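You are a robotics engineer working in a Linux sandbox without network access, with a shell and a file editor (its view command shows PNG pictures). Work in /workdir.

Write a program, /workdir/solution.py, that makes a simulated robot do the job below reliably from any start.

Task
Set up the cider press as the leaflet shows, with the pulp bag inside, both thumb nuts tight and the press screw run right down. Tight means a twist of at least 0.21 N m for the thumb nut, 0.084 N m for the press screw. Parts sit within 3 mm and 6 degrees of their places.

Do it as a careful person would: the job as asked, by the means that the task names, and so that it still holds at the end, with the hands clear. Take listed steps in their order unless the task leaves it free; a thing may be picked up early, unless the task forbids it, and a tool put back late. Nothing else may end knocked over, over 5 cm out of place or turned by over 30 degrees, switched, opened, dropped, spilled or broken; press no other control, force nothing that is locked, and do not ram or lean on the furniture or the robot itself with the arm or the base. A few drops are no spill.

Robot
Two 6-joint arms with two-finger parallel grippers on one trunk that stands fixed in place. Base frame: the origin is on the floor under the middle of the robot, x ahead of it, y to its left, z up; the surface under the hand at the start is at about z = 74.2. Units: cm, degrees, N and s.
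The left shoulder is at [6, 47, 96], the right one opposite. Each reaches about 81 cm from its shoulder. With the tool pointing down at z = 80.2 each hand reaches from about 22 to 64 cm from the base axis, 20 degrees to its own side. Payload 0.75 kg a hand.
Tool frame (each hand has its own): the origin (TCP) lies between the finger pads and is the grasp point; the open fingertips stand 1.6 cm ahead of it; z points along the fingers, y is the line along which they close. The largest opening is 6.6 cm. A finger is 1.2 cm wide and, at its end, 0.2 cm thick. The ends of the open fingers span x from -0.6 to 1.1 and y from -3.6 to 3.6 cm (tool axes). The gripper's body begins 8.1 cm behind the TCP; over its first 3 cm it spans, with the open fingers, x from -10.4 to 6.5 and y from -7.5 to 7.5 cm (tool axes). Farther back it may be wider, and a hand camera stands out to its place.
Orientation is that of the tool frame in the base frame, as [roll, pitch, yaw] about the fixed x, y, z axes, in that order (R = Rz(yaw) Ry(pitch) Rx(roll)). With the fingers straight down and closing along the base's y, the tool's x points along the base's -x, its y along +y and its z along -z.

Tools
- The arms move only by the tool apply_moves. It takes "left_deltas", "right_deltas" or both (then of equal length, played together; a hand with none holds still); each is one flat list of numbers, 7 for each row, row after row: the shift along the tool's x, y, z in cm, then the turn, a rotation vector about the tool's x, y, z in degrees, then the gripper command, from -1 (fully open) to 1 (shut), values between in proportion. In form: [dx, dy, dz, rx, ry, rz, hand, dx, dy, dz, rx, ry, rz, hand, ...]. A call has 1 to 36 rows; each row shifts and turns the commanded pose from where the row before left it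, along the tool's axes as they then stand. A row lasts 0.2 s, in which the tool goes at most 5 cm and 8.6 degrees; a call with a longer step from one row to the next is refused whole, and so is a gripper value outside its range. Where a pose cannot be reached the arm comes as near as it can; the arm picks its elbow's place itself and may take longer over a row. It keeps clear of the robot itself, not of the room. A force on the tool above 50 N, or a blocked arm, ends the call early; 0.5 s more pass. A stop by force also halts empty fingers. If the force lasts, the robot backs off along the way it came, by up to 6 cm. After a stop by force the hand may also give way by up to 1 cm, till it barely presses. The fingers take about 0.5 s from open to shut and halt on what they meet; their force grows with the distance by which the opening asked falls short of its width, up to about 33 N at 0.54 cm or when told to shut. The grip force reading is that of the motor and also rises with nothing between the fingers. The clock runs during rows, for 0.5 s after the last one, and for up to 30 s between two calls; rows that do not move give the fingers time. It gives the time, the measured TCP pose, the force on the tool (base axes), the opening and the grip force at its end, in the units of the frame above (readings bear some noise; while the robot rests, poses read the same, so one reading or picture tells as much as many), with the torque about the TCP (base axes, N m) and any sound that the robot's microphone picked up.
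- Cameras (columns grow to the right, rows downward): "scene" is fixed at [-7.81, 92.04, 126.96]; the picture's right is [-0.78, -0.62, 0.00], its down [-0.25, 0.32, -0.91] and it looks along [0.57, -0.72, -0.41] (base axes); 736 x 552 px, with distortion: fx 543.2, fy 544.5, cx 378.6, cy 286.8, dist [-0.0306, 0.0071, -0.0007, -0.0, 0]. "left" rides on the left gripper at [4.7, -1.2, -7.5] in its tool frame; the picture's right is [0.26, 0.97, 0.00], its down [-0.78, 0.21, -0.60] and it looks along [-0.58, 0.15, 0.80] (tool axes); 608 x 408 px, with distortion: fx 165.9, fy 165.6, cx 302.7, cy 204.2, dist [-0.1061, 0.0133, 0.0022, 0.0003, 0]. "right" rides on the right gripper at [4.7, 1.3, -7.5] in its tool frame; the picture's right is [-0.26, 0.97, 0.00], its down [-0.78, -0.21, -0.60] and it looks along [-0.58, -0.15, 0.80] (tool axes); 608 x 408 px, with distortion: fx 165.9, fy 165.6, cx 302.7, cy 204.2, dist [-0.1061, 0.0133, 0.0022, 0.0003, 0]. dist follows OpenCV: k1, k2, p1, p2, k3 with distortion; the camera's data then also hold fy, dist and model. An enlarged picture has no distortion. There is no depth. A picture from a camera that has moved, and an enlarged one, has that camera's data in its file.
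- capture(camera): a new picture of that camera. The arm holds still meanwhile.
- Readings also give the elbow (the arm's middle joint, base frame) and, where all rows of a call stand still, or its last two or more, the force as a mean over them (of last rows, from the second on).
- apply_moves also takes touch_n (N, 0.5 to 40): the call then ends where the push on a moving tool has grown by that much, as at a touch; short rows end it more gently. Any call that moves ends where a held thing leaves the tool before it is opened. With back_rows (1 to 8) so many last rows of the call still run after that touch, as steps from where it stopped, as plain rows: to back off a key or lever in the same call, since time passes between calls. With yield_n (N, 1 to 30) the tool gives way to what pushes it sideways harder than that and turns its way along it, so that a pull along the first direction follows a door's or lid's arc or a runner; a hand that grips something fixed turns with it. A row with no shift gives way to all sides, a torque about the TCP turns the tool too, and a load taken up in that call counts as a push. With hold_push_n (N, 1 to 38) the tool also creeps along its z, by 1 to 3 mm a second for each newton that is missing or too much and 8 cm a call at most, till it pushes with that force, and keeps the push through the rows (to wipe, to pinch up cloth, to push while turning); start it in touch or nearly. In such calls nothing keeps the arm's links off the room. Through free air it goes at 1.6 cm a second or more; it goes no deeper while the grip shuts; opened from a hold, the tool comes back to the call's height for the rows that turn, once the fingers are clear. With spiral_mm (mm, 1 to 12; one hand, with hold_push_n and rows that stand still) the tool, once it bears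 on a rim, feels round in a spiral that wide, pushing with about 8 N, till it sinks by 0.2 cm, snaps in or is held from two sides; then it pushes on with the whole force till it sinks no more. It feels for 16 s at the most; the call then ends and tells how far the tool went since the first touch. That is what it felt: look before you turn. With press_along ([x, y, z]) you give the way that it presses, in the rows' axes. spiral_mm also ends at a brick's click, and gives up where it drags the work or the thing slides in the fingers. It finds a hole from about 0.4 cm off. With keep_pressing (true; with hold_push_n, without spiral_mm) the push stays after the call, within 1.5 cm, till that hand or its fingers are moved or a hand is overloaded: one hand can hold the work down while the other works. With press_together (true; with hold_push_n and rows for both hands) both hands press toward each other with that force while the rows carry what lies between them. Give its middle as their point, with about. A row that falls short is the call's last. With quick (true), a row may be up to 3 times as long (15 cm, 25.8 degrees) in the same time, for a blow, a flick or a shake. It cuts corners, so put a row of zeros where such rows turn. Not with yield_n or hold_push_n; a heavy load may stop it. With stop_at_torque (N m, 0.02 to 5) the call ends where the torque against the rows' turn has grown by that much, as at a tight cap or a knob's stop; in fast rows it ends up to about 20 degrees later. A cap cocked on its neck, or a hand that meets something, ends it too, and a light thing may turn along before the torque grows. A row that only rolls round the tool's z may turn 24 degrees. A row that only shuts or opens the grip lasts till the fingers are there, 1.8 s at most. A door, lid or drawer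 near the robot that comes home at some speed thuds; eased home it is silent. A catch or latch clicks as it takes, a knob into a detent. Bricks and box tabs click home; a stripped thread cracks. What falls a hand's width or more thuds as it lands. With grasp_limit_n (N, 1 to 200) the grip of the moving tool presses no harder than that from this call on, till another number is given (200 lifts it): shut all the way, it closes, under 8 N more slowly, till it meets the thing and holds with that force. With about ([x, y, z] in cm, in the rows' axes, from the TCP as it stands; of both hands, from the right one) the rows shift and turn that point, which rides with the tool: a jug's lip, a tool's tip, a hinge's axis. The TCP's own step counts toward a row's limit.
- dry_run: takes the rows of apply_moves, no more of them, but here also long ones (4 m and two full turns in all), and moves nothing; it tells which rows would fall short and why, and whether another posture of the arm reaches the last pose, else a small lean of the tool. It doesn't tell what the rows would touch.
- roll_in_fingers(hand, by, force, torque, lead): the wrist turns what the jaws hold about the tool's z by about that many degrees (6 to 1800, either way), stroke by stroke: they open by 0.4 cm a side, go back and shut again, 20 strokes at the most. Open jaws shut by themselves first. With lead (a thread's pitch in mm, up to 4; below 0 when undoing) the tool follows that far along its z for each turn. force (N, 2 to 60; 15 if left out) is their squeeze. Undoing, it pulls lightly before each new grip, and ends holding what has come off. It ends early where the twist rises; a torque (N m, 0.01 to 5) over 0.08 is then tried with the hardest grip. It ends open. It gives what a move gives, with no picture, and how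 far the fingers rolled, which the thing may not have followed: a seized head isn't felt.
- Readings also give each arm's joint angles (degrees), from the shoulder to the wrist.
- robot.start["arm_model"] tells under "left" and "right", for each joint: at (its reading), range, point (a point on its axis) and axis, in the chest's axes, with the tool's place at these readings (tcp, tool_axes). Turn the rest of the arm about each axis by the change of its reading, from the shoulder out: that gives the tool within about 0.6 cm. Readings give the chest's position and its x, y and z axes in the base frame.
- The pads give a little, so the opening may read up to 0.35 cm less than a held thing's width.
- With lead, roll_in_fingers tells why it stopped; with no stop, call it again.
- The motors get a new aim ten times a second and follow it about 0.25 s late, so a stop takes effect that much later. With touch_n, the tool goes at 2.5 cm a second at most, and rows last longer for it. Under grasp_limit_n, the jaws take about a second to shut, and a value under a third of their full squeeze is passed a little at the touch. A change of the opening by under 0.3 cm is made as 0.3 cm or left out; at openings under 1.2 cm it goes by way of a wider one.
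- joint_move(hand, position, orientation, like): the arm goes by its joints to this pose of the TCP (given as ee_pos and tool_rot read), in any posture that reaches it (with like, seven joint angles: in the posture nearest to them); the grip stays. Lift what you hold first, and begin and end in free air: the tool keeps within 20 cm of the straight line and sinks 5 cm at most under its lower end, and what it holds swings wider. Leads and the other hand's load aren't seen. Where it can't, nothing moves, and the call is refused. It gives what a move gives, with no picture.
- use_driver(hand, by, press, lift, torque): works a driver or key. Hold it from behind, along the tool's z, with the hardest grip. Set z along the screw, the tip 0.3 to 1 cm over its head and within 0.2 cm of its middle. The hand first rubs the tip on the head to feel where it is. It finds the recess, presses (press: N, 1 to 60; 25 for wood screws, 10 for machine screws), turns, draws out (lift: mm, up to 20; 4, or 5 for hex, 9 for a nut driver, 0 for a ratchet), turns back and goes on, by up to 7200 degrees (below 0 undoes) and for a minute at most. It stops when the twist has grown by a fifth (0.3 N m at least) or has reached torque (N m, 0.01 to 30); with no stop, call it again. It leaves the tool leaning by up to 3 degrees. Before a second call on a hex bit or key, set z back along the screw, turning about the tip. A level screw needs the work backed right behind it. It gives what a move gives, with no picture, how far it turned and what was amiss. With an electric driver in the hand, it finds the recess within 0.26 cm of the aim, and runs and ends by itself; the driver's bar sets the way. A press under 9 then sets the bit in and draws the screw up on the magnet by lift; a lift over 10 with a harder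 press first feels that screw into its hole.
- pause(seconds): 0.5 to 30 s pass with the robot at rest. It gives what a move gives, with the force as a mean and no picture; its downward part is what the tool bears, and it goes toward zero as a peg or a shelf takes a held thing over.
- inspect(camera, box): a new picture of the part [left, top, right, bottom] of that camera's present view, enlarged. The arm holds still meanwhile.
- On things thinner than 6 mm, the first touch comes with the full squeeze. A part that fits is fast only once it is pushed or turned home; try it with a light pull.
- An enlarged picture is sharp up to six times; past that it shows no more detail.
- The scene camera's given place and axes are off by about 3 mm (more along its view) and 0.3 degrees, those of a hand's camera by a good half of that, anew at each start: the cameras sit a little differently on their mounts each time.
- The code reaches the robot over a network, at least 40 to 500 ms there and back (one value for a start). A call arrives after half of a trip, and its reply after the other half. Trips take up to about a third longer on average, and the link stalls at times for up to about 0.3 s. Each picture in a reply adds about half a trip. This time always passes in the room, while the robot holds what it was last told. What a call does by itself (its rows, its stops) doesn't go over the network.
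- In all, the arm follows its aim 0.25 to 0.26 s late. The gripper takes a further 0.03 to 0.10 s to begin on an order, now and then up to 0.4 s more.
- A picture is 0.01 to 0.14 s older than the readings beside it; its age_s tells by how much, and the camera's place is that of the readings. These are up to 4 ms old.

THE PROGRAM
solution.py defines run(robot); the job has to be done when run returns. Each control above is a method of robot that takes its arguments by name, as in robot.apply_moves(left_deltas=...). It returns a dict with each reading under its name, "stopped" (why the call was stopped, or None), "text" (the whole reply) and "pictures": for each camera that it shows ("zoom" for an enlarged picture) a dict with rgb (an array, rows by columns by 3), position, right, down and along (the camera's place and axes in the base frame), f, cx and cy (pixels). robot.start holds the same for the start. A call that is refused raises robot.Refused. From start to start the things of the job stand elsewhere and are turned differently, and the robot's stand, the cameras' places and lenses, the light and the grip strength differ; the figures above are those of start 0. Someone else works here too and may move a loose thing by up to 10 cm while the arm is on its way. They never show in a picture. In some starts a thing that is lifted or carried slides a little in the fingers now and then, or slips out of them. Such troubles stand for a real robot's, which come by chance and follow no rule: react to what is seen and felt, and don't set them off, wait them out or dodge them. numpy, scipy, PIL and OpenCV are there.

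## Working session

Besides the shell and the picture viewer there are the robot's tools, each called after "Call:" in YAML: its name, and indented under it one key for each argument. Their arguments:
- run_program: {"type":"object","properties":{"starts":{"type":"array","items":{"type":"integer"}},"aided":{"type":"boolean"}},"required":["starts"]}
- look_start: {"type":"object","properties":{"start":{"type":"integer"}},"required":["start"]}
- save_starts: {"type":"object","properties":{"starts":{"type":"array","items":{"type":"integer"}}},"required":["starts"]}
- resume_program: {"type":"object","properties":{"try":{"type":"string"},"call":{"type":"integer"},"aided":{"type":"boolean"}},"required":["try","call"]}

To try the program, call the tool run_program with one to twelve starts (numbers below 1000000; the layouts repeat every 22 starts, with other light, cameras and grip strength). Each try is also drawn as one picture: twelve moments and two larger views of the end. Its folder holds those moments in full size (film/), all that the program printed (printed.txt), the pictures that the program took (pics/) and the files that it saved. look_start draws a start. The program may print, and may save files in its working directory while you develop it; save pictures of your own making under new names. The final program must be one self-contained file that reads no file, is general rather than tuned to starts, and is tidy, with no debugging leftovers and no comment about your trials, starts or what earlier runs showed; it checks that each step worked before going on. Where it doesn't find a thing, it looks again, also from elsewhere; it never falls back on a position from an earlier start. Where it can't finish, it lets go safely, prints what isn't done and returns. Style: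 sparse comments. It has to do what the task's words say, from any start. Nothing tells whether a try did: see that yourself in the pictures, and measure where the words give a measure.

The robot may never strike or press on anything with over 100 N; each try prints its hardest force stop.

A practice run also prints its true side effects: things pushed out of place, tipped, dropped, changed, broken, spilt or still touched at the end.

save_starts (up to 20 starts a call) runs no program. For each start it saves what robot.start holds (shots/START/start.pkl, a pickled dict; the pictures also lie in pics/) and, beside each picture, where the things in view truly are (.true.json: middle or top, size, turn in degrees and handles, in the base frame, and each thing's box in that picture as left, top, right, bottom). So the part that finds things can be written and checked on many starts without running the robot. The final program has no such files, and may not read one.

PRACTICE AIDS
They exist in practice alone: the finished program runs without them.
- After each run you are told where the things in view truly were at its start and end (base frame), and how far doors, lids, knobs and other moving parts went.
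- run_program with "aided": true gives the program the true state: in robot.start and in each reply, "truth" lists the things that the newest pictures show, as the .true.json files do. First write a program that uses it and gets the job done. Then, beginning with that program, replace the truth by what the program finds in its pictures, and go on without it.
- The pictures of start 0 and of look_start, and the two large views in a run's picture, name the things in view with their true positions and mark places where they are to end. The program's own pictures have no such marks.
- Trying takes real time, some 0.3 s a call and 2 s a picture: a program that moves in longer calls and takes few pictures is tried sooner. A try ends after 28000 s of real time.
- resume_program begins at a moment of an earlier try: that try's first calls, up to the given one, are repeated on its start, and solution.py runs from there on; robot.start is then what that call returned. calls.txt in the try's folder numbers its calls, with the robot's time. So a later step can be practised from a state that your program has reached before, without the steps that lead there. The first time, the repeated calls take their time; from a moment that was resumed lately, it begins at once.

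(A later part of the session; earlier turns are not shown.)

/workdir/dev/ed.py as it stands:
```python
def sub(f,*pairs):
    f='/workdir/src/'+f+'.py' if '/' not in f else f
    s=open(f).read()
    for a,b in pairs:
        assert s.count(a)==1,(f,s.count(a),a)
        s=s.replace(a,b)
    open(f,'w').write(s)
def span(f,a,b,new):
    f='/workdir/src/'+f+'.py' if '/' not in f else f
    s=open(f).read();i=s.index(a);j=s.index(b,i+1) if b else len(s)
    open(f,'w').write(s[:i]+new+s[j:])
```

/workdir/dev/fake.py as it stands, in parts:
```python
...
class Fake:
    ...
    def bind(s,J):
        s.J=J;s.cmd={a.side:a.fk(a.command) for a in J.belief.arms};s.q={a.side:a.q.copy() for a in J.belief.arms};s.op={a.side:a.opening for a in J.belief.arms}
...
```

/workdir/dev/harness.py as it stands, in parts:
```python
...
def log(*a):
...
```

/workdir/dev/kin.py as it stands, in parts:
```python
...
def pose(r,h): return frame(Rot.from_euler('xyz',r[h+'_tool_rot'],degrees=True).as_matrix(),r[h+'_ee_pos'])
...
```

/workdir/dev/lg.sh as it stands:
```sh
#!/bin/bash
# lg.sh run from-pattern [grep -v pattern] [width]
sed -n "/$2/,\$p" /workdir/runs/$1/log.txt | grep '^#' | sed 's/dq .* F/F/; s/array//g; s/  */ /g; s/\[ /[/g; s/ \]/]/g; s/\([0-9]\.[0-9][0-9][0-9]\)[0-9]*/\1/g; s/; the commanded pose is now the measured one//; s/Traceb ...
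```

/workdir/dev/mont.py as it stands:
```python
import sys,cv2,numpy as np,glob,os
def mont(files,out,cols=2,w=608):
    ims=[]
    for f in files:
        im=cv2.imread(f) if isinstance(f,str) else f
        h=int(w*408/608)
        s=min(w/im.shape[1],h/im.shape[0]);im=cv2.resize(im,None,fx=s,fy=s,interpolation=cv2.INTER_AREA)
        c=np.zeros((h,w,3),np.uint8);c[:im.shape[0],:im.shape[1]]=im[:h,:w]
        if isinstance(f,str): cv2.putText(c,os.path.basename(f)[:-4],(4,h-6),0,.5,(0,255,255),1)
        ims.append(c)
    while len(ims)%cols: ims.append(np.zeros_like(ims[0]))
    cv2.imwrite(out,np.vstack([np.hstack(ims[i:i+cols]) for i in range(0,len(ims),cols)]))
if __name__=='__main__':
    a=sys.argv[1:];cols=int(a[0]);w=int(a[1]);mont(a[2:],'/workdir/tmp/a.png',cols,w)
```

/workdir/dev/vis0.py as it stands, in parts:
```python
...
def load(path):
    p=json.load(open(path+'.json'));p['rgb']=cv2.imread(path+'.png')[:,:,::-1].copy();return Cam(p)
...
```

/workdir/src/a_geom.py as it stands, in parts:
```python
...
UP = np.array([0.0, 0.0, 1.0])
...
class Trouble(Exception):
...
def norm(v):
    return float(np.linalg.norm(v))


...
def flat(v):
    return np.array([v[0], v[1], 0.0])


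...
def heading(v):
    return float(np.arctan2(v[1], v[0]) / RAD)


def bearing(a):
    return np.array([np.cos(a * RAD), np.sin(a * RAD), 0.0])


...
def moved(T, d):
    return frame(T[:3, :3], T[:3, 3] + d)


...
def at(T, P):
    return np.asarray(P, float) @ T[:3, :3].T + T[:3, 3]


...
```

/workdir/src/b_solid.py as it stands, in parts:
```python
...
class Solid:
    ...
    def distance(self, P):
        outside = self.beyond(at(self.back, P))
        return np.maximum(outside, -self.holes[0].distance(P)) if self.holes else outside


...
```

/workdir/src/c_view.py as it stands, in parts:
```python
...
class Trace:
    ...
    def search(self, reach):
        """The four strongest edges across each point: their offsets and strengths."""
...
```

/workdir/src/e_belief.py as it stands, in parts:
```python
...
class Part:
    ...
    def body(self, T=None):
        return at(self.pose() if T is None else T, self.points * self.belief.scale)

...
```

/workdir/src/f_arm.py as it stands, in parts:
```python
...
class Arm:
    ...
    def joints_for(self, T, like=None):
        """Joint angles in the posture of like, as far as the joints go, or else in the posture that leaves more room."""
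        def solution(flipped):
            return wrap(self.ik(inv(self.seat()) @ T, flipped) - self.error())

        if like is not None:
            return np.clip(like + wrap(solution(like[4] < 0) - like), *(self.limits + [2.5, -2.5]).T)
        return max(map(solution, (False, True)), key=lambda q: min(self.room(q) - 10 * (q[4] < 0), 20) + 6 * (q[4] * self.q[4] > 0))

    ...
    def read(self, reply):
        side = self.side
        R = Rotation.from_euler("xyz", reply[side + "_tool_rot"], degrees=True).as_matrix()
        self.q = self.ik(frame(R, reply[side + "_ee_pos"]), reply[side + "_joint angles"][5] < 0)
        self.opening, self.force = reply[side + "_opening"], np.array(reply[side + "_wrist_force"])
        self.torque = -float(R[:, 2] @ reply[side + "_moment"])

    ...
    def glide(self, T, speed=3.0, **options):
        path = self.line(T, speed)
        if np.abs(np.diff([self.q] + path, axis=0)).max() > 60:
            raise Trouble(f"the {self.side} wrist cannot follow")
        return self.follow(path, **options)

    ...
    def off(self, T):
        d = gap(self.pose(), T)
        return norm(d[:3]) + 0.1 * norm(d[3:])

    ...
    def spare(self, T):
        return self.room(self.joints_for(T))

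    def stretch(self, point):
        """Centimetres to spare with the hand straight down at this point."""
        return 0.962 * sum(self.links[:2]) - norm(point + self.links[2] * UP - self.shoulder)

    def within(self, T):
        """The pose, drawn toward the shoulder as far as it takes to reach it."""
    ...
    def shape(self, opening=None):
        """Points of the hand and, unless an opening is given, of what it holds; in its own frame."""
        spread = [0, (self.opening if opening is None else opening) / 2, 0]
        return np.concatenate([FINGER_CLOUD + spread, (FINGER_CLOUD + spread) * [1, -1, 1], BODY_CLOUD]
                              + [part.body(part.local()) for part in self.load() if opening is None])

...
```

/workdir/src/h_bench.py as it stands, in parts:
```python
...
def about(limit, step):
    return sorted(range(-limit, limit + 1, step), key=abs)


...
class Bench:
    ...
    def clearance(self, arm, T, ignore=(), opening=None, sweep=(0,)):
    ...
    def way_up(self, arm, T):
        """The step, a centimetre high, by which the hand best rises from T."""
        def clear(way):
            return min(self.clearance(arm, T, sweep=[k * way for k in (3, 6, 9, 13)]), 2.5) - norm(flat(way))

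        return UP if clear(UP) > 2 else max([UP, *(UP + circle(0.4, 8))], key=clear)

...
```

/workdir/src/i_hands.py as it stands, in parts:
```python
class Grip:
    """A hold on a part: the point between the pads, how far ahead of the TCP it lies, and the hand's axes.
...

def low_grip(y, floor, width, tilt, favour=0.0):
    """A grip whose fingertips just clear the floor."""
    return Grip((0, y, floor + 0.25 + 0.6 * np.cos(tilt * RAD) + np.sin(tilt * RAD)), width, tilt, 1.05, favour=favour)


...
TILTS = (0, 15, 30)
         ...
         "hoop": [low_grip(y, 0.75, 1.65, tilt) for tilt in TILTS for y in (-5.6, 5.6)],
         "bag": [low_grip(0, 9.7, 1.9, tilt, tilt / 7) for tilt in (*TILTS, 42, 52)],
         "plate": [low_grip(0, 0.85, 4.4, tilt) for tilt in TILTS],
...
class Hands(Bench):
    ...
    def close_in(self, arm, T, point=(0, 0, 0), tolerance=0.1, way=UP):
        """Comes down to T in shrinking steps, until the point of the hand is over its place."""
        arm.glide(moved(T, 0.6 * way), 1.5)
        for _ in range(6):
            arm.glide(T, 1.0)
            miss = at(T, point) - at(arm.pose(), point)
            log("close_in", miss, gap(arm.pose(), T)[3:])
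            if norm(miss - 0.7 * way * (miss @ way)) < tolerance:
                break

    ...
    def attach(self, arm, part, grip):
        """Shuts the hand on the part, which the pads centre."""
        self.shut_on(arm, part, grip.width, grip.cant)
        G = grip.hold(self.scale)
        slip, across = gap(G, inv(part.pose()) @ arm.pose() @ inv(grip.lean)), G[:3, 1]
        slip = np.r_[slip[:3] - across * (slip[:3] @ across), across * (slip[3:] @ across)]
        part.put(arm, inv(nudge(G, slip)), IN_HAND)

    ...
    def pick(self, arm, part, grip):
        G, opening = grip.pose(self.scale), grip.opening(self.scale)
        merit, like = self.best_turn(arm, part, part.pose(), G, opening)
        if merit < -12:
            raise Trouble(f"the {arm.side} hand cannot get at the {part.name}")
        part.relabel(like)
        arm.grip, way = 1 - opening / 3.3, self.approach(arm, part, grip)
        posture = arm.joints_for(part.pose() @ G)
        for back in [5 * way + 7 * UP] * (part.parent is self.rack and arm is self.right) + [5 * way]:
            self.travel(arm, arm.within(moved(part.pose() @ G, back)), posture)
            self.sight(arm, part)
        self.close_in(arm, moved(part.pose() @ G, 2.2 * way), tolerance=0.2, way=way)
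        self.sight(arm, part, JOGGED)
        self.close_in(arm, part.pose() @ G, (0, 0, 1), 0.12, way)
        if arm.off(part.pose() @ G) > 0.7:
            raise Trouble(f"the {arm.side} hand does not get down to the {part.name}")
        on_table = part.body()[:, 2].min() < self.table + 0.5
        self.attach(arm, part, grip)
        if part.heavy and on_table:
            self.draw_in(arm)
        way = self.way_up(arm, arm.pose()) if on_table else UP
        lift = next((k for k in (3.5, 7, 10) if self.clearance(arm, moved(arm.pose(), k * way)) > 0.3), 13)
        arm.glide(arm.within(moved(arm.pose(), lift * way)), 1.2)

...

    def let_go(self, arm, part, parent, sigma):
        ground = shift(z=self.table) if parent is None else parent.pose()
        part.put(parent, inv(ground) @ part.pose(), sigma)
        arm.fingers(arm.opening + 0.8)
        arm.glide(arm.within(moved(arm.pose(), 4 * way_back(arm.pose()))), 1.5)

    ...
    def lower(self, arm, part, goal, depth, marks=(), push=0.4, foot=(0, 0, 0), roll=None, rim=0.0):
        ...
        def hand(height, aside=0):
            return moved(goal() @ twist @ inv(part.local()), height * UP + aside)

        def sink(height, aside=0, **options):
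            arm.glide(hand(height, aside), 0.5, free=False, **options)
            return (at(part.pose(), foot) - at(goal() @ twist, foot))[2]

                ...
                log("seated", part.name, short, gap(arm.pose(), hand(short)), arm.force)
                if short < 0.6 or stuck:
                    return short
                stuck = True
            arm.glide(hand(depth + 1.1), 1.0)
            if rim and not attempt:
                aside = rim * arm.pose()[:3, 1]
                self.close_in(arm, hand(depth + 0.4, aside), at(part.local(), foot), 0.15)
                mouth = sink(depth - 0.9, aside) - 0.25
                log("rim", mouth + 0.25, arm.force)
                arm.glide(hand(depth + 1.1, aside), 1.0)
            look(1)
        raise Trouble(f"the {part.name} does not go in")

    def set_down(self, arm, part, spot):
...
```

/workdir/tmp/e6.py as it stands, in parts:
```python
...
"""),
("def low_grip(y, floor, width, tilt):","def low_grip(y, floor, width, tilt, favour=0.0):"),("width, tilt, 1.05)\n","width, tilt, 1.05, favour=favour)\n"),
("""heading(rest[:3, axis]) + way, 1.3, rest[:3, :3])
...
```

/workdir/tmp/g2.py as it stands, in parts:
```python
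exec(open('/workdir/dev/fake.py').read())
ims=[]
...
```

```bash
cd /workdir && python3 - <<'EOF'
import re,glob
num=lambda s:[float(x) for x in re.findall(r'-?\d+\.?\d*(?:e-?\d+)?',s)]
for f in sorted(glob.glob('runs/02[1-6]*/log.txt')):
    o=''
    for l in open(f):
        m=re.search(r' (lower screw|lower nut|rim|seated screw|seated nut|tight at|height|regrip) (.*)',l)
        if not m: continue
        v=num(m[2]);k=m[1]
        if k.startswith('lower') and v[2]>0: o+=' %s%.2f/%.0f'%(k[6],v[1],v[-1]); first=1
        elif k=='rim' and len(v)>2: o+=' RIM%.2f/%.0f'%(v[0],v[-1])
        elif k.startswith('seated') and o and o[-1]!='|': o+=' (%.2f/%.0f)'%(v[0],v[-1])
        elif k=='tight at': o+=' T%.2f |'%v[0]
        elif k=='regrip': o+=' rg%.0f'%v[0]
    if o:print(f[5:-8].replace('_start','s'),o.replace('0.','.'))
EOF
```

```text
021s0  n.18/3 RIM.85/6 n.22/2 (.22/2) T.37 | n.04/13 (.04/13) T.04 | s-.06/12 (-.06/12) T.33 |
021s11  n.41/12 RIM.90/14 n.34/10 (.34/10) T.09 | n.31/20 RIM.47/16 n.18/17 (.18/17) T.09 | s.40/11 RIM.70/12 s.39/12 (.39/12) T.25 |
021s3  n.17/2 RIM.79/14 n.17/11 (.17/11) T.06 | n.27/14 RIM.85/15 n.27/14 (.27/14) T.02 | s.05/1 (.05/1) T.26 |
021s5  n.25/15 RIM.80/18 n.26/15 (.26/15) T.10 | n.33/8 RIM.92/14 n.30/4 (.30/4) T.07 | s-.08/-1 (-.08/-1) T.30 |
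021s9  n.16/12 RIM.85/14 n.14/12 (.14/12) T.13 | n.07/10 (.07/10) T-.16 |
022s1  n.26/13 RIM.79/16 n.25/14 (.25/14) T.00 | n.13/13 (.13/13) T.12 | s.11/2 (.11/2) T.12 |
022s2  n.25/17 RIM.67/18 n.18/16 (.18/16) T.02 | n.43/6 RIM.90/7 n.41/10 (.41/10) T.12 | s.24/2 RIM.57/3 s.23/2 (.23/2) T.13 |
022s5  n.27/4 RIM.85/14 n.30/12 (.30/12)
022s9  n.20/12 RIM.90/15 n.12/9 (.12/9) T.19 | n.05/13 (.05/13) T-.17 | s-.15/3 (-.15/3) T.19 |
023s0  n.65/6 RIM.84/7 n.15/13 (.15/13) T.21 | n.03/13 (.03/13) T-.04 | s.03/-1 (.03/-1) T.20 |
023s1  n.35/13 RIM.88/15 n.34/15 (.34/15) T.06 | n.16/16 RIM.61/21 n.13/11 (.13/11) T-.12 | s.04/11 (.04/11) T.12 |
023s10  n.44/4 RIM.82/14 n.40/12 (.40/12) T.07 | n.25/15 RIM.49/16 n.14/15 (.14/15) T.62 | s.32/11 RIM.32/11 s-.08/-1 (-.08/-1)
023s33  n.32/13 RIM.87/15 n.29/4 (.29/4) T.13 | n.26/18 RIM.44/15 n-.02/12 (-.02/12) T-.11 | s.48/5 RIM.46/13 s.42/12 s.40/12 s.18/6 (.18/6) T.02 |
023s4  n.38/4 RIM.89/14 n.31/5 (.31/5) T.07 | n.36/16 RIM.74/21 n.38/17 (.38/17) T.11 | s.16/4 RIM.78/7 s.10/12 (.10/12) T.15 |
023s6  n.14/12 (.14/12) T.10 | n.02/12 (.02/12) T-.12 | s-.12/9 (-.12/9) T.10 |
023s8  n.26/13 RIM.82/14 n.26/12 (.26/12) T.05 | n.23/15 RIM.80/17 n.15/14 (.15/14) T-.15 |
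025s44  n.18/13 RIM.83/18 n.22/13 (.22/13) T.14 | s-.05/4 (-.05/4) T.26 |
025s47  n.13/-1 (.13/-1) T.07 | n.14/13 (.14/13) T.06 | s-.00/4 (-.00/4) T.20 |
025s49  n.28/5 RIM.86/11 n.30/7 (.30/7) T.13 | s-.08/0 (-.08/0) T.17 |
025s53  n.10/5 (.10/5) rg3 T.02 | n.07/1 (.07/1) T.17 |
025s54  n.36/17 RIM.87/23 n.40/19 (.40/19) T.03 |
025s55  n.31/6 RIM.86/13 n.26/14 (.26/14) T.08 | s.32/3 RIM.57/14 s.25/13 (.25/13) T.06 |
026s66  n-.08/3 (-.08/3) T.11 | n.08/9 (.08/9) T-.14 | s-.20/10 (-.20/10) T.02 |
026s67  n.17/11 RIM.73/13 n.21/11 (.21/11) T.01 | n.14/14 (.14/14) T.05 | s.17/2 RIM.47/13 s.14/3 (.14/3) T.00 |
026s68  n.42/16 RIM.76/15 n.47/16 (.47/16) rg8 T.15 | n.33/1 RIM.81/5 n.21/13 (.21/13) rg6 T.10 | s.24/12 RIM.56/13 s.31/4 s.32/3 s.34/3 s.52/14 s.28/12 (.28/12) rg4 T.17 |
026s69  n.16/2 RIM.81/6 n.18/2 (.18/2) T.13 | n.16/13 RIM.77/16 n.10/13 (.10/13) T-.18 | s-.14/2 (-.14/2) T.02 |
026s74  n.41/4 RIM.96/7 n.35/4 (.35/4) T.11 | n.27/16 RIM.83/18 n.29/15 (.29/15) T-.14 | s.11/6 (.11/6) T.02 |
026s75  n.03/3 (.03/3) T.07 | n.02/9 (.02/9) T-.13 |
026s76  n.43/4 RIM.92/15 n.40/13 (.40/13) T.12 | n.31/16 RIM.79/19 n.25/14 (.25/14) T-.07 | s.21/2 RIM.56/8 s.20/4 (.20/4) T-.01 |
026s77  n.36/13 RIM.87/15 n.40/6 (.40/6) T.15 | n.20/16 RIM.46/13 n.13/14 (.13/14) rg13 T-.21 | s.36/4 RIM.36/4 s.13/13 s.14/12 s.24/12 s.22/4 s.23/4 s.28/4 s.23/12 s.46/6 s.51/15 (.29/0) s.17/13 RIM.44/13 s.21/13 s.24/3 s.25/5 s.22/14 s.25/4 s.20/3 s.25/3 s.35/13 s.43/15 (.26/-1) s.24/14 RIM.53/7 s.25/4 (.25/4) T.05 |
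```

```bash
cd /workdir && for n in 68 74; do grep -n " ! " runs/026_start$n/log.txt | grep -v torque | cut -c1-200; done; dev/lg.sh 026_start68 'STAGE kit' ' mv \|close_in\|trial\|score' 150 | sed '/STAGE tow/q' | awk '/ ob /{k=$1; if(k==last) next; last=k} {print}' | head -60
```

```text
136:#84 t167   ! apply_moves heard: thud | stopped in row 32 (left hand): the held thing left the tool; the commanded pose is now the measured one
1045:#597 t1002   ! apply_moves stopped in row 8 (left hand): the force on the tool changed by as much as was asked; the commanded pose now lies on the row's line, as far along as the tool got
1161:#683 t1116   ! apply_moves stopped in row 1 (left hand): the force on the tool passed its limit at 50 N (the readings are from after the stop); the commanded pose is now the measured one
143:#88 t187   ! apply_moves stopped in row 7 (left hand): the held thing left the tool; the commanded pose is now the measured one
265:#157 t325   ! apply_moves stopped in row 7 (left hand): the held thing left the tool; the commanded pose is now the measured one
1195:#677 t1316   ! apply_moves stopped in row 7 (left hand): the arm was blocked; the commanded pose is now the measured one
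1285:#718 t1404   ! apply_moves stopped in row 1 (left hand): the force on the tool passed its limit at 50 N (the readings are from after the stop); the commanded pose is now the measured one
1328:#748 t1479   ! apply_moves stopped in row 8 (left hand): the held thing left the tool; the commanded pose is now the measured one
1749:#1052 t2104   ! apply_moves stopped in row 4 (right hand): the arm was blocked; the commanded pose is now the measured one
#73 t143 STAGE kit True cpu 23
#75 t149 ob 61 l f851 nut 0.98 [0.04 0.04 0.04 0.19 0.15 0.03] TE[1.97 10.12 0.05] tilt 0/0
#78 t152 ob 62 l f798 nut 0.98 [-0.03 0.01 -0. 0.15 0.1 0.03] TE[1.96 10.1 0.05] tilt 0/0
#81 t157 grip nut 2.74 2.846
#83 t159 ob 63 l f856 nut 0.97 [0.01 -0.02 0.02 0.26 0.13 0.44] TE[0.9 9.44 3.27] tilt 0/1
#83 t159 goal nut -2.219
#84 t167 ! apply_moves heard: thud | stopped in row 32 (left hand): the held thing left the tool
#84 t167 MISHAP Dropped('the nut slipped from the left hand') make_room:2134>shift_part:1959>set_down:1798>lower:1763>travel:1310>_follow:2465>follow:
#88 t176 ob 64 l f260 base 0.93 [-0.03 0. -0.01 0. 0.05 0.09] TE[0.69 0.53 -0.16] tilt 0/0
#96 t191 guesses [1.02, 1.0, 1.0, 0.99, 0.84, 0.64, 0.63]
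#96 t191 search nut 2.916 [47.04 37.71 74.78] [-0.05 0.13 -0.99]
#96 t191 found nut 
#98 t208 ob 65 l f840 nut 0.01 [0. 0. 0. 0. 0. 0.] TE[-0.22 -5.89 -0.15] tilt 0/0
#98 t208 MISHAP Trouble('the nut is not where it was') make_room:2134>shift_part:1958>pick:1691>sight:1670 
#101 t215 ob 66 l f264 base 0.93 [-0.05 -0.02 -0.01 0.02 0.04 -0.08] TE[0.7 0.5 -0.25] tilt 0/0
#109 t229 guesses [1.17, 1.17, 1.16, 1.15, 0.93, 0.69, 0.68]
#109 t229 search nut 3.015 [33.38 7.55 74.68] [-0. 0. 1.]
#109 t229 found nut TE[0.75 0.29 0.01] tilt 0/0
#111 t244 ob 67 l f865 nut 0.97 [0. 0.12 0.01 0.29 -0.09 -0.02] TE[0.76 0.36 0.04] tilt 0/0
#114 t247 ob 68 l f799 nut 0.97 [-0.01 0.01 -0.01 0.19 0.08 -0.01] TE[0.77 0.35 0.04] tilt 0/0
#117 t251 grip nut 2.66 2.850
#119 t254 ob 69 l f858 nut 0.98 [0.04 -0.02 -0.02 0.25 -0.62 -0.39] TE[0.75 0.35 -0.05] tilt 1/1
#119 t254 goal nut -1.797
#121 t261 ob 70 l f758 nut 0.98 [0. -0. -0.01 0.06 -0. -0.64] TE[0.27 0.35 0.08] tilt 2/1
#124 t264 ob 71 l f771 nut 0.98 [-0. 0. 0. 0.02 0.14 -0.62] TE[0.26 0.35 0.06] tilt 1/0
#132 t274 lower nut 0 0.034 0 [-0.27 -0.02 0. -0.08 0.47 -0.05] [-6.5 0.8 20.7]
#132 t274 seated nut 0.034 [-0.27 -0.02 0. -0.08 0.47 -0.05] [-6.5 0.8 20.7]
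#135 t278 ob 72 l f820 nut 0.96 [0.29 -0.02 0.15 -0.38 0. 0.01] TE[0.23 0.33 0.05] tilt 0/0
#135 t278 tow -54 14 [42.56 18.36 73.91] -90 []
#138 t284 ob 73 l f258 base 0.91 [-0.02 0.07 -0.01 0.02 0.04 0.07] TE[0.65 0.55 -0.2] tilt 0/0
#140 t288 ob 74 l f133 base 0.91 [-0.03 0.01 -0.06 0.02 -0. -0.02] TE[0.63 0.57 -0.22] tilt 0/0
#145 t294 rim 1.66
#146 t295 towed 1 18.0 -0.610 [7.5 -4.4 6.4] 1.66 [0.22 -0.34 -0.82 -0.38]
#147 t296 towed 3 10.677 -0.431 [7.1 -5.2 -0.9] 1.66 [0.32 -0.21 -0.49 0.42]
#148 t298 towed 5 5.499 -0.136 [8. -4.8 -5.9] 1.66 [0.41 -0.17 -0.3 0.65]
#149 t299 towed 7 3.866 0.038 [6.8 -4.2 -5.4] 1.66 [0.46 -0.06 -0.12 0.72]
#150 t300 towed 9 4.332 -0.159 [7.7 -4. -6.6] 1.66 [0.47 -0.17 -0.04 0.32]
#151 t301 towed 11 2.421 0.137 [6.2 -4.6 -3.8] 1.66 [0.43 0.06 0.22 0.44]
#152 t302 towed 13 4.071 0.087 [7.5 -3.6 -7.2] 1.66 [0.43 -0.1 0.15 0.28]
#158 t312 ob 75 l f248 base 0.89 [0.19 0.27 -0.01 0.06 -0.01 -0.37] TE[0.58 0.36 -0.19] tilt 0/0
#159 t312 ob 76 l f281 base 0.89 [0.01 0. 0.01 0.01 -0. -0.] TE[0.59 0.36 -0.19] tilt 0/0
#159 t312 base at [42.76 18.61 73.91] -162.528 -162.159 -1.471
#159 t312 STAGE tow True cpu 52
```

```bash
cd /workdir && export OMP_NUM_THREADS=1 OPENBLAS_NUM_THREADS=1; grep -A1 "passed its limit" runs/02[1-6]*/log.txt | grep -v "^--" | sed 's/apply_moves stopped in//; s/the force on the tool passed its limit//; s/(the readings.*//; s/runs.//; s/.log.txt//; s/dq.*//' | cut -c1-110; for c in 68:683 74:718; do grep -A10 "^#${c#*:} " runs/026_start${c%:*}/replies.txt | cut -c1-150 | head -9; done; dev/lg.sh 026_start68 '#679 ' | head -12;  python3 dev/mont.py 3 600 $(ls runs/026_start68/ob/067[6-9]*.jpg runs/026_start68/ob/068[0-7]*.jpg | tail -3)  $(ls runs/026_start74/ob/071[2-9]*.jpg runs/026_start74/ob/072[0-3]*.jpg | head -3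)
```

```text
021_start4:#624 t1014   ! apply_moves heard: thud | stopped in row 1 (left hand):  at 65 N 
021_start4-#625 t1016 mv l 6 [38.88 17.18 91.21] err [-0.09 -0.03 -0.28] 
021_start4:#1078 t1797   !  row 5 (left hand):  at 50 N 
021_start4:#1078 t1797 mv l 5 [ 36.14  11.43 104.82] err [-0.7  -0.35  1.85] 
021_start4-#1078 t1797 close_in [ 0.44  0.71 -1.86] [1.7  1.23 0.83]
021_start4:#1083 t1804   !  row 4 (left hand):  at 60 N 
021_start4:#1083 t1804 mv l 4 [ 36.24  11.19 104.82] err [-0.71 -0.54  1.87] 
021_start4-#1084 t1806 mv l 6 [ 36.12  11.13 104.77] err [-0.84 -0.61  2.42] 
021_start4:#1085 t1808   !  row 6 (left hand):  at 54 N 
021_start4:#1085 t1808 mv l 6 [ 36.08  11.18 104.77] err [-0.87 -0.56  2.42] 
021_start4-#1085 t1808 close_in [ 0.56  1.01 -2.43] [2.1  1.47 0.87]
021_start4:#1088 t1814   !  row 4 (left hand):  at 54 N 
021_start4:#1088 t1814 mv l 6 [ 36.06  11.17 104.75] err [-0.89 -0.57  2.41] 
021_start4-#1088 t1814 close_in [ 0.57  1.03 -2.41] [2.18 1.54 0.76]
021_start4:#1090 t1818   !  row 8 (left hand):  at 52 N 
021_start4:#1090 t1818 mv l 11 [ 36.07  11.24 104.73] err [-0.88 -0.5   3.69] 
021_start4-#1090 t1818 lower bag 0 15.15130714521662 12.348786586972096 [0.88 0.5  0.01 2.62 1.94 0.52] [-1.4 
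021_start4:#1095 t1825   !  row 4 (left hand):  at 57 N 
021_start4:#1095 t1825 mv l 5 [ 36.22  11.37 104.76] err [-0.71 -0.53  1.72] 
021_start4-#1095 t1825 close_in [ 0.5   0.93 -1.72] [1.86 0.99 0.71]
021_start4:#1099 t1831   !  row 5 (left hand):  at 54 N 
021_start4:#1099 t1831 mv l 5 [ 36.21  11.36 104.74] err [-0.72 -0.54  1.7 ] 
021_start4-#1099 t1831 close_in [ 0.49  0.92 -1.7 ] [1.8  1.07 0.9 ]
021_start4:#1103 t1837   !  row 5 (left hand):  at 60 N 
021_start4:#1103 t1837 mv l 6 [ 36.2   11.47 104.74] err [-0.7  -0.46  2.42] 
021_start4-#1103 t1837 close_in [ 0.34  0.92 -2.43] [2.18 1.68 0.47]
021_start4:#1106 t1842   !  row 5 (left hand):  at 56 N 
021_start4:#1106 t1842 mv l 6 [ 36.18  11.51 104.72] err [-0.72 -0.41  2.4 ] 
021_start4-#1106 t1842 close_in [ 0.34  0.9  -2.41] [2.25 1.74 0.46]
021_start4:#1108 t1846   !  row 8 (left hand):  at 54 N 
021_start4:#1108 t1846 mv l 11 [ 36.18  11.56 104.72] err [-0.72 -0.36  3.7 ] 
021_start4-#1108 t1846 lower bag 1 15.162827403916552 12.348786586972096 [0.72 0.36 0.02 2.4  2.01 0.23] [-2.1
021_start4:#1113 t1853   !  row 4 (left hand):  at 55 N 
021_start4:#1113 t1853 mv l 5 [ 36.33  11.4  104.73] err [-0.6  -0.54  1.73] 
021_start4-#1113 t1853 close_in [ 0.35  0.97 -1.73] [1.99 1.18 0.64]
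021_start4:#1117 t1860   !  row 5 (left hand):  at 50 N 
021_start4:#1117 t1860 mv l 5 [ 36.32  11.4  104.72] err [-0.61 -0.54  1.71] 
021_start4-#1117 t1860 close_in [ 0.34  0.95 -1.72] [1.93 1.26 0.83]
021_start4:#1121 t1865   !  row 5 (left hand):  at 58 N 
021_start4:#1121 t1865 mv l 6 [ 36.3   11.41 104.71] err [-0.62 -0.54  2.42] 
021_start4-#1121 t1865 close_in [ 0.27  1.04 -2.43] [2.34 1.63 0.46]
021_start4:#1123 t1869   !  row 6 (left hand):  at 52 N 
021_start4:#1123 t1869 mv l 6 [ 36.28  11.41 104.71] err [-0.64 -0.54  2.42] 
021_start4-#1123 t1869 close_in [ 0.25  1.02 -2.43] [2.27 1.84 0.54]
021_start4:#1125 t1873   !  row 6 (left hand):  at 52 N 
021_start4:#1125 t1873 mv l 6 [ 36.28  11.4  104.71] err [-0.64 -0.55  2.42] 
021_start4-#1125 t1873 close_in [ 0.24  1.05 -2.43] [2.34 1.9  0.54]
021_start4:#1126 t1876   !  row 12 (left hand):  at 52 N 
021_start4:#1126 t1876 mv l 11 [ 36.22  11.53 104.7 ] err [-0.7  -0.41  3.71] 
021_start4-#1126 t1876 lower bag 2 15.181555504377528 12.348786586972096 [0.7  0.41 0.03 2.99 2.66 0.18] [-1.7
021_start4:#1131 t1883   !  row 4 (left hand):  at 55 N 
021_start4:#1131 t1883 mv l 5 [ 36.46  11.29 104.74] err [-0.65 -0.67  1.76] 
021_start4-#1131 t1883 close_in [ 0.43  1.08 -1.77] [1.9  1.01 0.65]
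021_start4:#1138 t1894   !  row 4 (left hand):  at 54 N 
021_start4:#1138 t1894 mv l 6 [ 36.41  11.45 104.67] err [-0.7  -0.47  2.4 ] 
021_start4-#1138 t1894 close_in [ 0.5   0.96 -2.41] [2.27 0.95 0.86]
021_start4:#1141 t1899   !  row 5 (left hand):  at 55 N 
021_start4:#1141 t1899 mv l 6 [ 36.36  11.32 104.69] err [-0.75 -0.61  2.42] 
021_start4-#1141 t1899 close_in [ 0.4   1.16 -2.43] [2.54 1.65 1.02]
021_start4:#1144 t1904   !  row 5 (left hand):  at 56 N 
021_start4:#1144 t1904 mv l 11 [ 36.34  11.3  104.67] err [-0.77 -0.63  3.7 ] 
021_start4-#1144 t1904 lower bag 3 15.163011085637393 12.348786586972096 [0.62 0.63 0.02 2.53 1.78 0.71] [-0.7
021_start4:#1149 t1911   !  row 5 (left hand):  at 52 N 
021_start4:#1149 t1911 mv l 5 [ 36.4   11.46 104.64] err [-0.56 -0.63  1.69] 
021_start4-#1149 t1911 close_in [ 0.27  1.09 -1.7 ] [2.15 1.39 0.78]
021_start4:#1156 t1922   !  row 4 (left hand):  at 58 N 
021_start4:#1156 t1922 mv l 6 [ 36.43  11.47 104.62] err [-0.57 -0.63  2.39] 
021_start4-#1156 t1922 close_in [ 0.23  1.13 -2.41] [2.35 1.64 1.08]
021_start4:#1159 t1927   !  row 6 (left hand):  at 52 N 
021_start4:#1159 t1927 mv l 6 [ 36.37  11.39 104.61] err [-0.63 -0.71  2.38] 
021_start4-#1159 t1927 close_in [ 0.22  1.27 -2.39] [2.62 1.93 1.16]
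021_start4:#1162 t1933   !  row 6 (left hand):  at 55 N 
021_start4:#1162 t1933 mv l 11 [ 36.36  11.46 104.59] err [-0.65 -0.64  3.66] 
021_start4-#1162 t1933 lower bag 4 15.126343480396116 12.348786586972096 [0.64 0.49 0.02 2.76 2.07 0.85] [-0.6
021_start4:#1167 t1940   !  row 5 (left hand):  at 50 N 
021_start4:#1167 t1940 mv l 5 [ 36.44  11.49 104.61] err [-0.37 -0.46  1.72] 
021_start4-#1167 t1940 close_in [ 0.07  0.93 -1.73] [2.21 1.42 0.53]
021_start4:#1174 t1951   !  row 4 (left hand):  at 63 N 
021_start4:#1174 t1951 mv l 5 [ 36.29  11.64 104.57] err [-0.52 -0.32  2.39] 
021_start4-#1174 t1951 close_in [ 0.2   0.74 -2.4 ] [1.97 1.5  0.63]
021_start4:#1177 t1956   !  row 4 (left hand):  at 54 N 
021_start4:#1177 t1956 mv l 5 [ 36.27  11.59 104.56] err [-0.54 -0.37  2.39] 
021_start4-#1177 t1956 close_in [ 0.16  0.85 -2.4 ] [2.23 1.78 0.51]
021_start4:#1180 t1960   !  row 4 (left hand):  at 50 N 
021_start4:#1180 t1960 mv l 10 [ 36.27  11.58 104.57] err [-0.54 -0.38  3.7 ] 
021_start4-#1180 t1960 lower bag 5 15.161789802252883 12.348786586972096 [0.69 0.38 0.02 2.37 1.93 0.5 ] [0.3 
021_start4:#1185 t1968   !  row 5 (left hand):  at 57 N 
021_start4:#1185 t1968 mv l 5 [ 36.58  11.41 104.64] err [-0.38 -0.39  1.76] 
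021_start4-#1185 t1968 close_in [ 0.1   0.84 -1.77] [2.15 1.33 0.3 ]
021_start4:#1189 t1974   !  row 5 (left hand):  at 57 N 
021_start4:#1189 t1974 mv l 5 [ 36.56  11.4  104.62] err [-0.4  -0.4   1.75] 
021_start4-#1189 t1974 close_in [ 0.11  0.81 -1.76] [1.94 1.39 0.62]
021_start4:#1193 t1980   !  row 5 (left hand):  at 56 N 
021_start4:#1193 t1980 mv l 6 [ 36.47  11.33 104.6 ] err [-0.5  -0.45  2.44] 
021_start4-#1193 t1980 close_in [ 0.11  0.98 -2.46] [2.45 1.81 0.49]
021_start4:#1196 t1985   !  row 4 (left hand):  at 51 N 
021_start4:#1196 t1985 mv l 6 [ 36.46  11.33 104.6 ] err [-0.51 -0.45  2.44] 
021_start4-#1196 t1985 close_in [ 0.09  1.   -2.46] [2.59 1.96 0.58]
021_start4:#1198 t1990   !  row 8 (left hand):  at 54 N 
021_start4:#1198 t1990 mv l 11 [ 36.44  11.35 104.59] err [-0.53 -0.44  3.74] 
021_start4-#1198 t1990 lower bag 6 15.206780058746574 12.348786586972096 [0.53 0.59 0.02 2.92 2.32 0.45] [ 0. 
021_start5:#906 t1658   !  row 7 (left hand):  at 50 N 
021_start5:#906 t1658 mv l 8 [35.86 10.95 92.11] err [ 0.75 -0.34  2.32] 
021_start5-#906 t1658 lower plate 0 3.222828672532401 1.7948360317477243 [-0.75  0.34  0.01  2.07  1.65  0.03]
021_start5:#923 t1691   !  row 4 (left hand):  at 50 N 
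021_start5:#923 t1691 mv l 4 [35.2  11.35 92.42] err [ 0.46 -0.12  1.13] 
021_start5-#923 t1691 close_in [-0.5   0.19 -1.15] [ 1.66  0.58 -1.57]
022_start1:#746 t1287   !  row 6 (left hand):  at 55 N 
022_start1:#746 t1287 mv l 5 [40.75 56.22 75.43] err [0.13 0.07 0.97] 
022_start1-#746 t1287 lower hoop 0 0.732404157328574 0 [-0.13 -0.07  0.01  0.09  0.55 -0.27] [-5.5 -1.9 11.3]
022_start1:#761 t1307   !  row 5 (left hand):  at 52 N 
022_start1:#761 t1307 mv l 5 [40.72 56.27 75.42] err [0.1  0.12 0.96] 
022_start1-#761 t1307 lower hoop 1 0.7061227866706048 0 [-0.1  -0.12 -0.   -0.09  0.68 -0.02] [-5.3 -1.5 12.2]
025_start55:#355 t620   !  row 9 (right hand):  at 55 N 
025_start55:#355 t620 mv r 10 [ 28.24 -29.95  81.02] err [ 0.58 -1.06 -0.42] 
025_start55-#356 t622 mv r 6 [ 28.5  -30.42  81.84] err [ 0.84 -1.53  1.01] 
025_start55:#357 t623   !  row 4 (right hand):  at 59 N 
025_start55:#357 t623 mv r 5 [ 28.53 -30.39  81.86] err [ 0.87 -1.51  1.03] 
025_start55-#357 t623 close_in [-0.37  1.42 -1.06] [-0.68 -4.67  1.95]
025_start55:#359 t627   !  row 4 (right hand):  at 54 N 
025_start55:#359 t627 mv r 6 [ 28.57 -30.47  81.92] err [ 0.92 -1.58  1.09] 
025_start55-#359 t627 close_in [-0.39  1.43 -1.12] [-1.25 -4.88  1.91]
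025_start55:#360 t629   !  row 7 (right hand):  at 50 N 
025_start55:#360 t629 mv r 6 [ 28.62 -30.51  81.95] err [ 0.97 -1.62  1.12] 
025_start55-#360 t629 close_in [-0.41  1.44 -1.15] [-1.51 -5.13  1.98]
025_start55:#361 t632   !  row 8 (right hand):  at 50 N 
025_start55:#361 t632 mv r 6 [ 28.6  -30.54  81.98] err [ 0.95 -1.65  1.15] 
025_start55-#361 t632 close_in [-0.4   1.44 -1.19] [-1.83 -5.1   2.08]
025_start55:#362 t634   !  row 9 (right hand):  at 55 N 
025_start55:#362 t634 mv r 9 [ 28.63 -30.57  82.01] err [ 0.98 -1.68  1.83] 
025_start55-#362 t634 lower stave 0 1.6179809021953417 0 [-0.98  1.68  0.04 -2.08 -5.34  1.85] [-0.5  1.2  2.6
025_start55:#371 t644   !  row 4 (right hand):  at 53 N 
025_start55:#371 t644 mv r 4 [ 27.61 -28.84  82.21] err [-0.02  0.07  1.15] 
025_start55-#371 t644 close_in [ 0.11 -0.22 -1.15] [-1.29 -0.75 -0.94]
025_start55:#373 t647   !  row 4 (right hand):  at 53 N 
025_start55:#373 t647 mv r 4 [ 27.62 -28.91  82.26] err [-0.02  0.    1.2 ] 
025_start55-#373 t647 close_in [ 0.12 -0.19 -1.21] [-1.64 -0.85 -0.76]
025_start55:#375 t650   !  row 4 (right hand):  at 55 N 
025_start55:#375 t650 mv r 4 [ 27.69 -28.96  82.29] err [ 0.05 -0.05  1.23] 
025_start55-#375 t650 close_in [ 0.1  -0.17 -1.24] [-1.98 -1.37 -0.93]
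025_start55:#377 t654   !  row 5 (right hand):  at 56 N 
025_start55:#377 t654 mv r 7 [ 27.71 -28.97  82.3 ] err [ 0.07 -0.06  1.89] 
025_start55-#377 t654 lower stave 1 1.6509037896169758 0 [-0.07  0.06  0.01 -2.11 -1.49 -0.94] [1.4 1.5 4. ]
026_start68:#683 t1116   !  row 1 (left hand):  at 50 N 
026_start68-#683 t1116 grip bag 2.04 1.8636652802848952
026_start74:#718 t1404   !  row 1 (left hand):  at 50 N 
026_start74-#718 t1404 grip bag 2.17 1.994433710785213
#683 apply_moves real 1169 cpu 127 rss 287 {'left_deltas': 1, 'grasp_limit_n': 200}
time: 1116.1
left_ee_pos: [38.77, 36.58, 85.67]
left_tool_rot: [-179.5, -1.0, 161.2]
left_wrist_force: [1.6, 1.2, -1.3]
left_mean force: [-2.93, 0.99, 13.49]
left_moment: [-0.05, -0.19, 0.03]
left_opening: 2.04
left_grasp_force: 32.7
#718 apply_moves real 1416 cpu 154 rss 289 {'left_deltas': 1, 'grasp_limit_n': 200}
time: 1403.9
left_ee_pos: [49.88, 25.38, 86.59]
left_tool_rot: [-177.7, 1.3, 153.2]
left_wrist_force: [0.5, 0.8, 3.4]
left_mean force: [-1.14, 0.54, 7.18]
left_moment: [-0.18, 0.2, -0.04]
left_opening: 2.17
left_grasp_force: 32.7
#679 t1112 mv l 3 [38.9 37.03 87.64] err [-0.13 0. -0.09] F [0. 0. 1.] 
#679 t1112 close_in [0.13 -0. 0.09] [0.05 -0.32 -0.05]
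#680 t1112 ob 334 l f403 bag 0.76 [0.04 0.03 0.02 0.06 -0.02 -0.] TE[0.39 0.36 0.26] tilt 0/0
#681 t1114 mv l 4 [39.04 36.99 86.1] err [-0.02 -0.05 -0.04] F [0. 0. 1.] 
#682 t1115 mv l 3 [39.13 36.98 85.73] err [0.07 -0.07 0.18] F [-2. 1. 10.] 
#682 t1115 close_in [-0.07 0.07 -0.18] [0.09 0.1 0.01]
#683 t1116 ! apply_moves stopped in row 1 (left hand): the force on the tool passed its limit at 50 N (the readings are from after the stop)
#683 t1116 grip bag 2.04 1.863
#684 t1119 mv l 10 [38.74 36.78 88.79] err [-0.4 0.03 -0.56] F [0. -1. -8.] 
#684 t1119 goal bag -10.386
#686 t1130 mv l 40 [42.76 18.32 101.45] err [-0.02 -0.14 -0.44] F [4. -2. -6.] 
#687 t1130 ob 335 l f391 bag 0.82 [0.11 -0.23 0.03 -0.35 -0.22 -0.25] TE[0.52 0.37 0.29] tilt 1/0 base 0.90 [-0.02 -0. -0.01 0.04 0.01 0.06] TE[0.51 0.35 -0.06] tilt 0/0 hoop 1.00 [-0.03 0.01 -0.03 1.06 -0.27 0.06] TE[0.53 0.3 -0.
```

View /workdir/tmp/a.png

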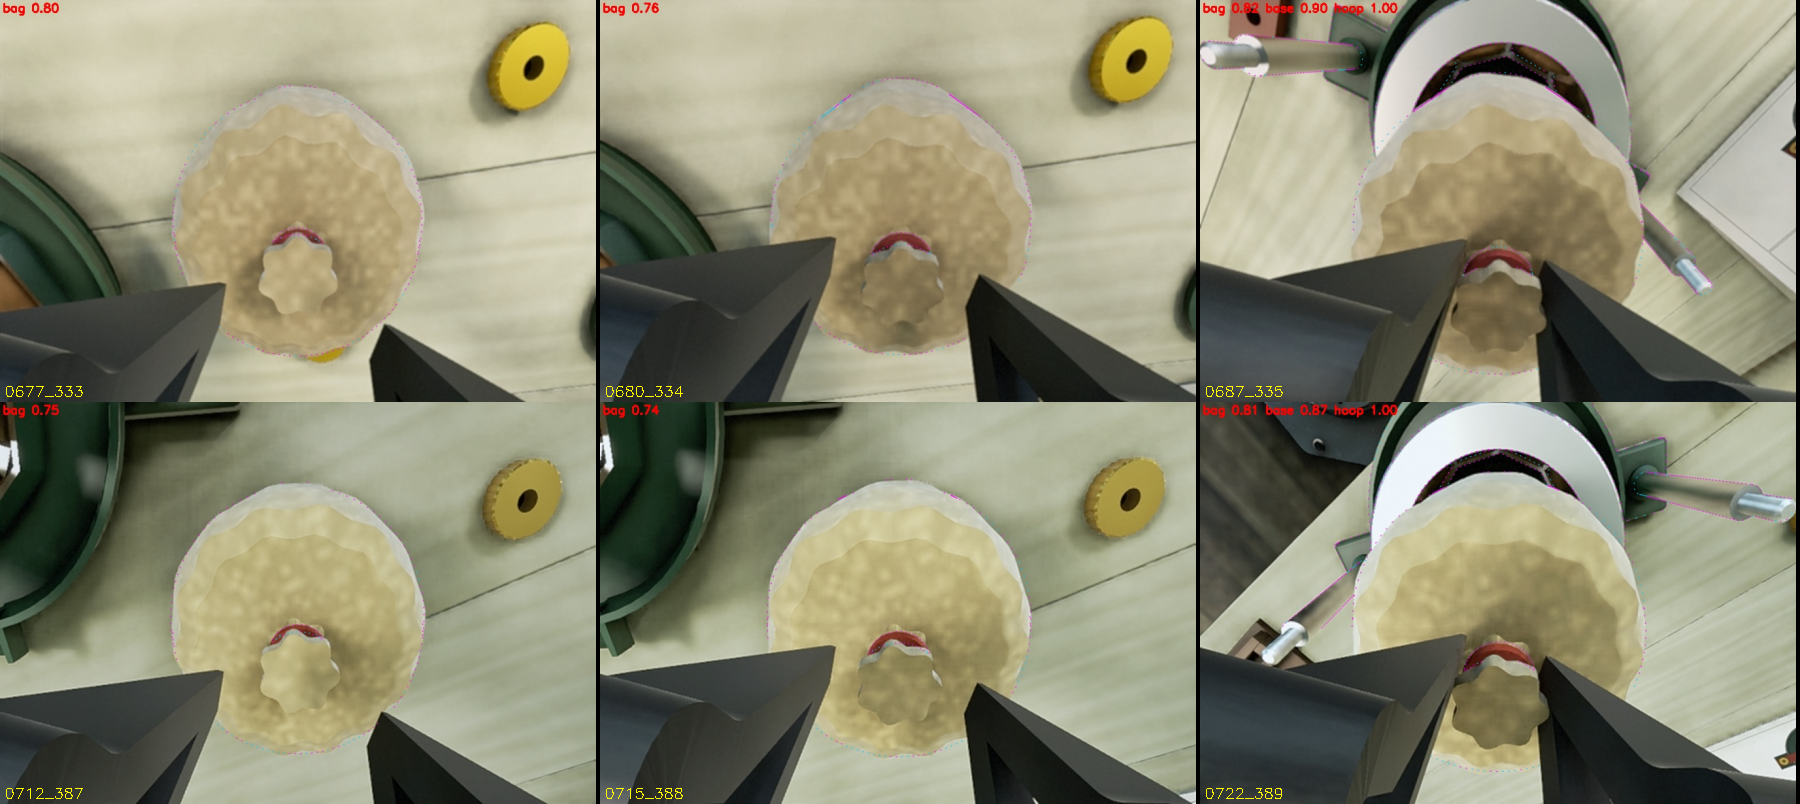

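```bash
cd /workdir && grep -h " goal " runs/026_*/log.txt | awk '$5<-4{printf "%s %.0f; ",$4,$5}'; echo; grep -c "slid hoop" runs/026_*/log.txt | tr '\n' ' '; grep -h "slid " runs/026_*/log.txt | sed 's/\([0-9]\.[0-9][0-9]\)[0-9]*/\1/g; s/  */ /g' | cut -d' ' -f4- | head -40; cat > tmp/e.py <<'EOF'
import sys; sys.path.insert(0,'/workdir/dev')
from ed import *
sub('f_arm',("self.limits + [2.5, -2.5]","self.limits + [0.5, -0.5]"))
sub('i_hands',("[low_grip(0, 9.7, 1.9, tilt, tilt / 7) for tilt in (*TILTS, 42, 52)]","[Grip((0, 0, 11 + tilt / 500), 1.9, tilt, 1.05, favour=tilt / 7) for tilt in (*TILTS, 42, 52)]"),
("def low_grip(y, floor, width, tilt, favour=0.0):","def low_grip(y, floor, width, tilt):"),
("width, tilt, 1.05, favour=favour)","width, tilt, 1.05)"),
("""        arm.glide(moved(T, 0.6 * way), 1.5)
        for _ in range(6):
            arm.glide(T, 1.0)
            miss""","""        for k in range(7):
            if "force" in (arm.glide(T if k else moved(T, 0.6 * way), 1.0 if k else 1.5) or ""):
                raise Trouble(f"the {arm.side} hand met something")
            miss"""),
("            if norm(miss - 0.7 * way * (miss @ way)) < tolerance:","            if k and norm(miss - 0.7 * way * (miss @ way)) < tolerance:"),
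("""        if arm.off(part.pose() @ G) > 0.7:
""","""        if arm.off(part.pose() @ G) > 0.7:
            grip.cost += 1.5
"""),
("""                mouth = sink(depth - 0.9, aside) - 0.25
                log("rim", mouth + 0.25, arm.force)
                arm.glide(hand(depth + 1.1, aside), 1.0)
""","""                mouth = sink(depth - 0.9, aside) - 0.2
                log("rim", mouth + 0.2, arm.force)
                arm.glide(hand(depth + 1.1, aside), 1.0)
            elif rim and attempt < 4:
                mouth += 0.03
"""))
span('i_hands',"        on_table = part.body()","    def let_go",'''        on_table = part.parent is None and part.body()[:, 2].min() < self.table + 1.2
        self.attach(arm, part, grip)
        for reach in (49 if part.heavy else np.inf, 45, 38):
            if on_table:
                self.draw_in(arm, reach)
            way = self.way_up(arm, arm.pose()) if on_table else UP
            lift = next((k for k in (3.5, 7, 10) if self.clearance(arm, moved(arm.pose(), k * way)) > 0.3), 13)
            T = arm.within(moved(arm.pose(), lift * way))
            arm.glide(T, 1.2)
            if not on_table or (T - arm.pose())[2, 3] < 1.6:
                break

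    def draw_in(self, arm, reach):
        """Slides the load to within this reach of the shoulder, which cannot raise much at full stretch."""
        T, home = moved(arm.pose(), 0.8 * UP), flat(arm.shoulder - arm.pose()[:3, 3])
        steps = [k * bearing(heading(home) + a) for a in about(60, 15) for k in (3, 6, 9, 12, 15)] * int(norm(home) > reach + 2)
        free = [d for d in steps if arm.spare(moved(T, d)) > 3 and self.clearance(arm, T, sweep=np.linspace(0, d, 8)[1:]) > 0.6]
        if free:
            arm.glide(moved(T, min(free, key=lambda d: max(norm(home - d), reach) + 0.05 * norm(d))), 2.0)

''')
EOF
python3 tmp/e.py
```

```text
bag -11; plate -11; stave -5; bag -9; plate -12; stave -5; bag -10; plate -11; bag -13; plate -12; bag -6; bag -7; plate -10; bag -6; plate -11; bag -13; plate -12; stave -4; bag -6; plate -12; plate -12; 
runs/026_start66/log.txt:0 runs/026_start67/log.txt:0 runs/026_start68/log.txt:0 runs/026_start69/log.txt:0 runs/026_start74/log.txt:0 runs/026_start75/log.txt:0 runs/026_start76/log.txt:0 runs/026_start77/log.txt:2 screw 0.59 0.64 [ 0.07 0.18 -0.22 1.32 4.16 2.42]
screw 0.55 0.67 [ 0.02 0.04 -0.34 6.2 4.58 3.71]
hoop 0.68 0.80 [ 0.01 0. 0.42 -0.34 -0.03 -0.18]
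hoop 0.73 0.87 [-0.04 -0.06 0.03 -0.33 -0.73 1.49]
```

```bash
cd /workdir && export OMP_NUM_THREADS=1 OPENBLAS_NUM_THREADS=1 && cat > tmp/g2.py <<'EOF'
exec(open('/workdir/dev/fake.py').read())
_log=log
def log(*a):
    if a[0]=='goal':
        L=sys._getframe(1).f_locals;J=L['self'];arm=L['arm'];E=L['goal']()@L['twist']@L['hold']
        P=at(E,arm.shape(arm.held+0.8))
        print(a,'held',arm.held,'spare',arm.spare(E),arm.spare(moved(E,(L['depth']+1.5)*UP)),[(p.name,round(float(p.distance(P)),1)) for p in J.belief.known if p.distance(P)<1.5])
for n in (67,69):
    F=Fake();J=load(glob.glob(f'runs/026_start{n}/cp_*_hoop.pkl')[0],F);J.__class__=Job;F.bind(J)
    for k in (14,15):
        _,f,*a=list(J.steps())[k]
        f(*a)
EOF
python3 tmp/g2.py; grep -n "def distance" -A14 src/b_solid.py | head -60
```

```text
('goal', 'bag', np.float64(-12.358637981197425)) held 1.6105633301134419 spare 24.113307341413957 30.777285008032067 [('stave', 0.4), ('stave', 0.3), ('stave', 0.3), ('stave', 0.7), ('hoop', 0.0)]
('goal', 'plate', np.float64(-11.773781138847285)) held 3.9928835013153394 spare 38.82830426098036 40.90143799389651 [('hoop', 0.0), ('bag', 1.4)]
('goal', 'bag', np.float64(-12.822142880523245)) held 1.7409983160091382 spare 19.313477748096773 27.669948581646963 [('stave', 0.5), ('stave', 0.3), ('stave', 0.3), ('stave', 1.0), ('hoop', 0.0)]
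('goal', 'plate', np.float64(-11.78681967932805)) held 4.2949434686527415 spare 41.81918198854936 43.62090636334028 [('hoop', 0.0), ('bag', 1.5)]
30:    def distance(self, P):
31-        outside = self.beyond(at(self.back, P))
32-        return np.maximum(outside, -self.holes[0].distance(P)) if self.holes else outside
33-
34-
35-def plane_span(N, b, eye, D):
36-    rate = D @ N.T
37-    rate[np.abs(rate) < 1e-9] = 1e-9
38-    t = (b - N @ eye) / rate
39-    return np.where(rate < 0, t, -np.inf).max(1), np.where(rate > 0, t, np.inf).min(1)
40-
41-
42-class Hull(Solid):
43-    def __init__(self, points, material, **kw):
44-        super().__init__(material, **kw)
```

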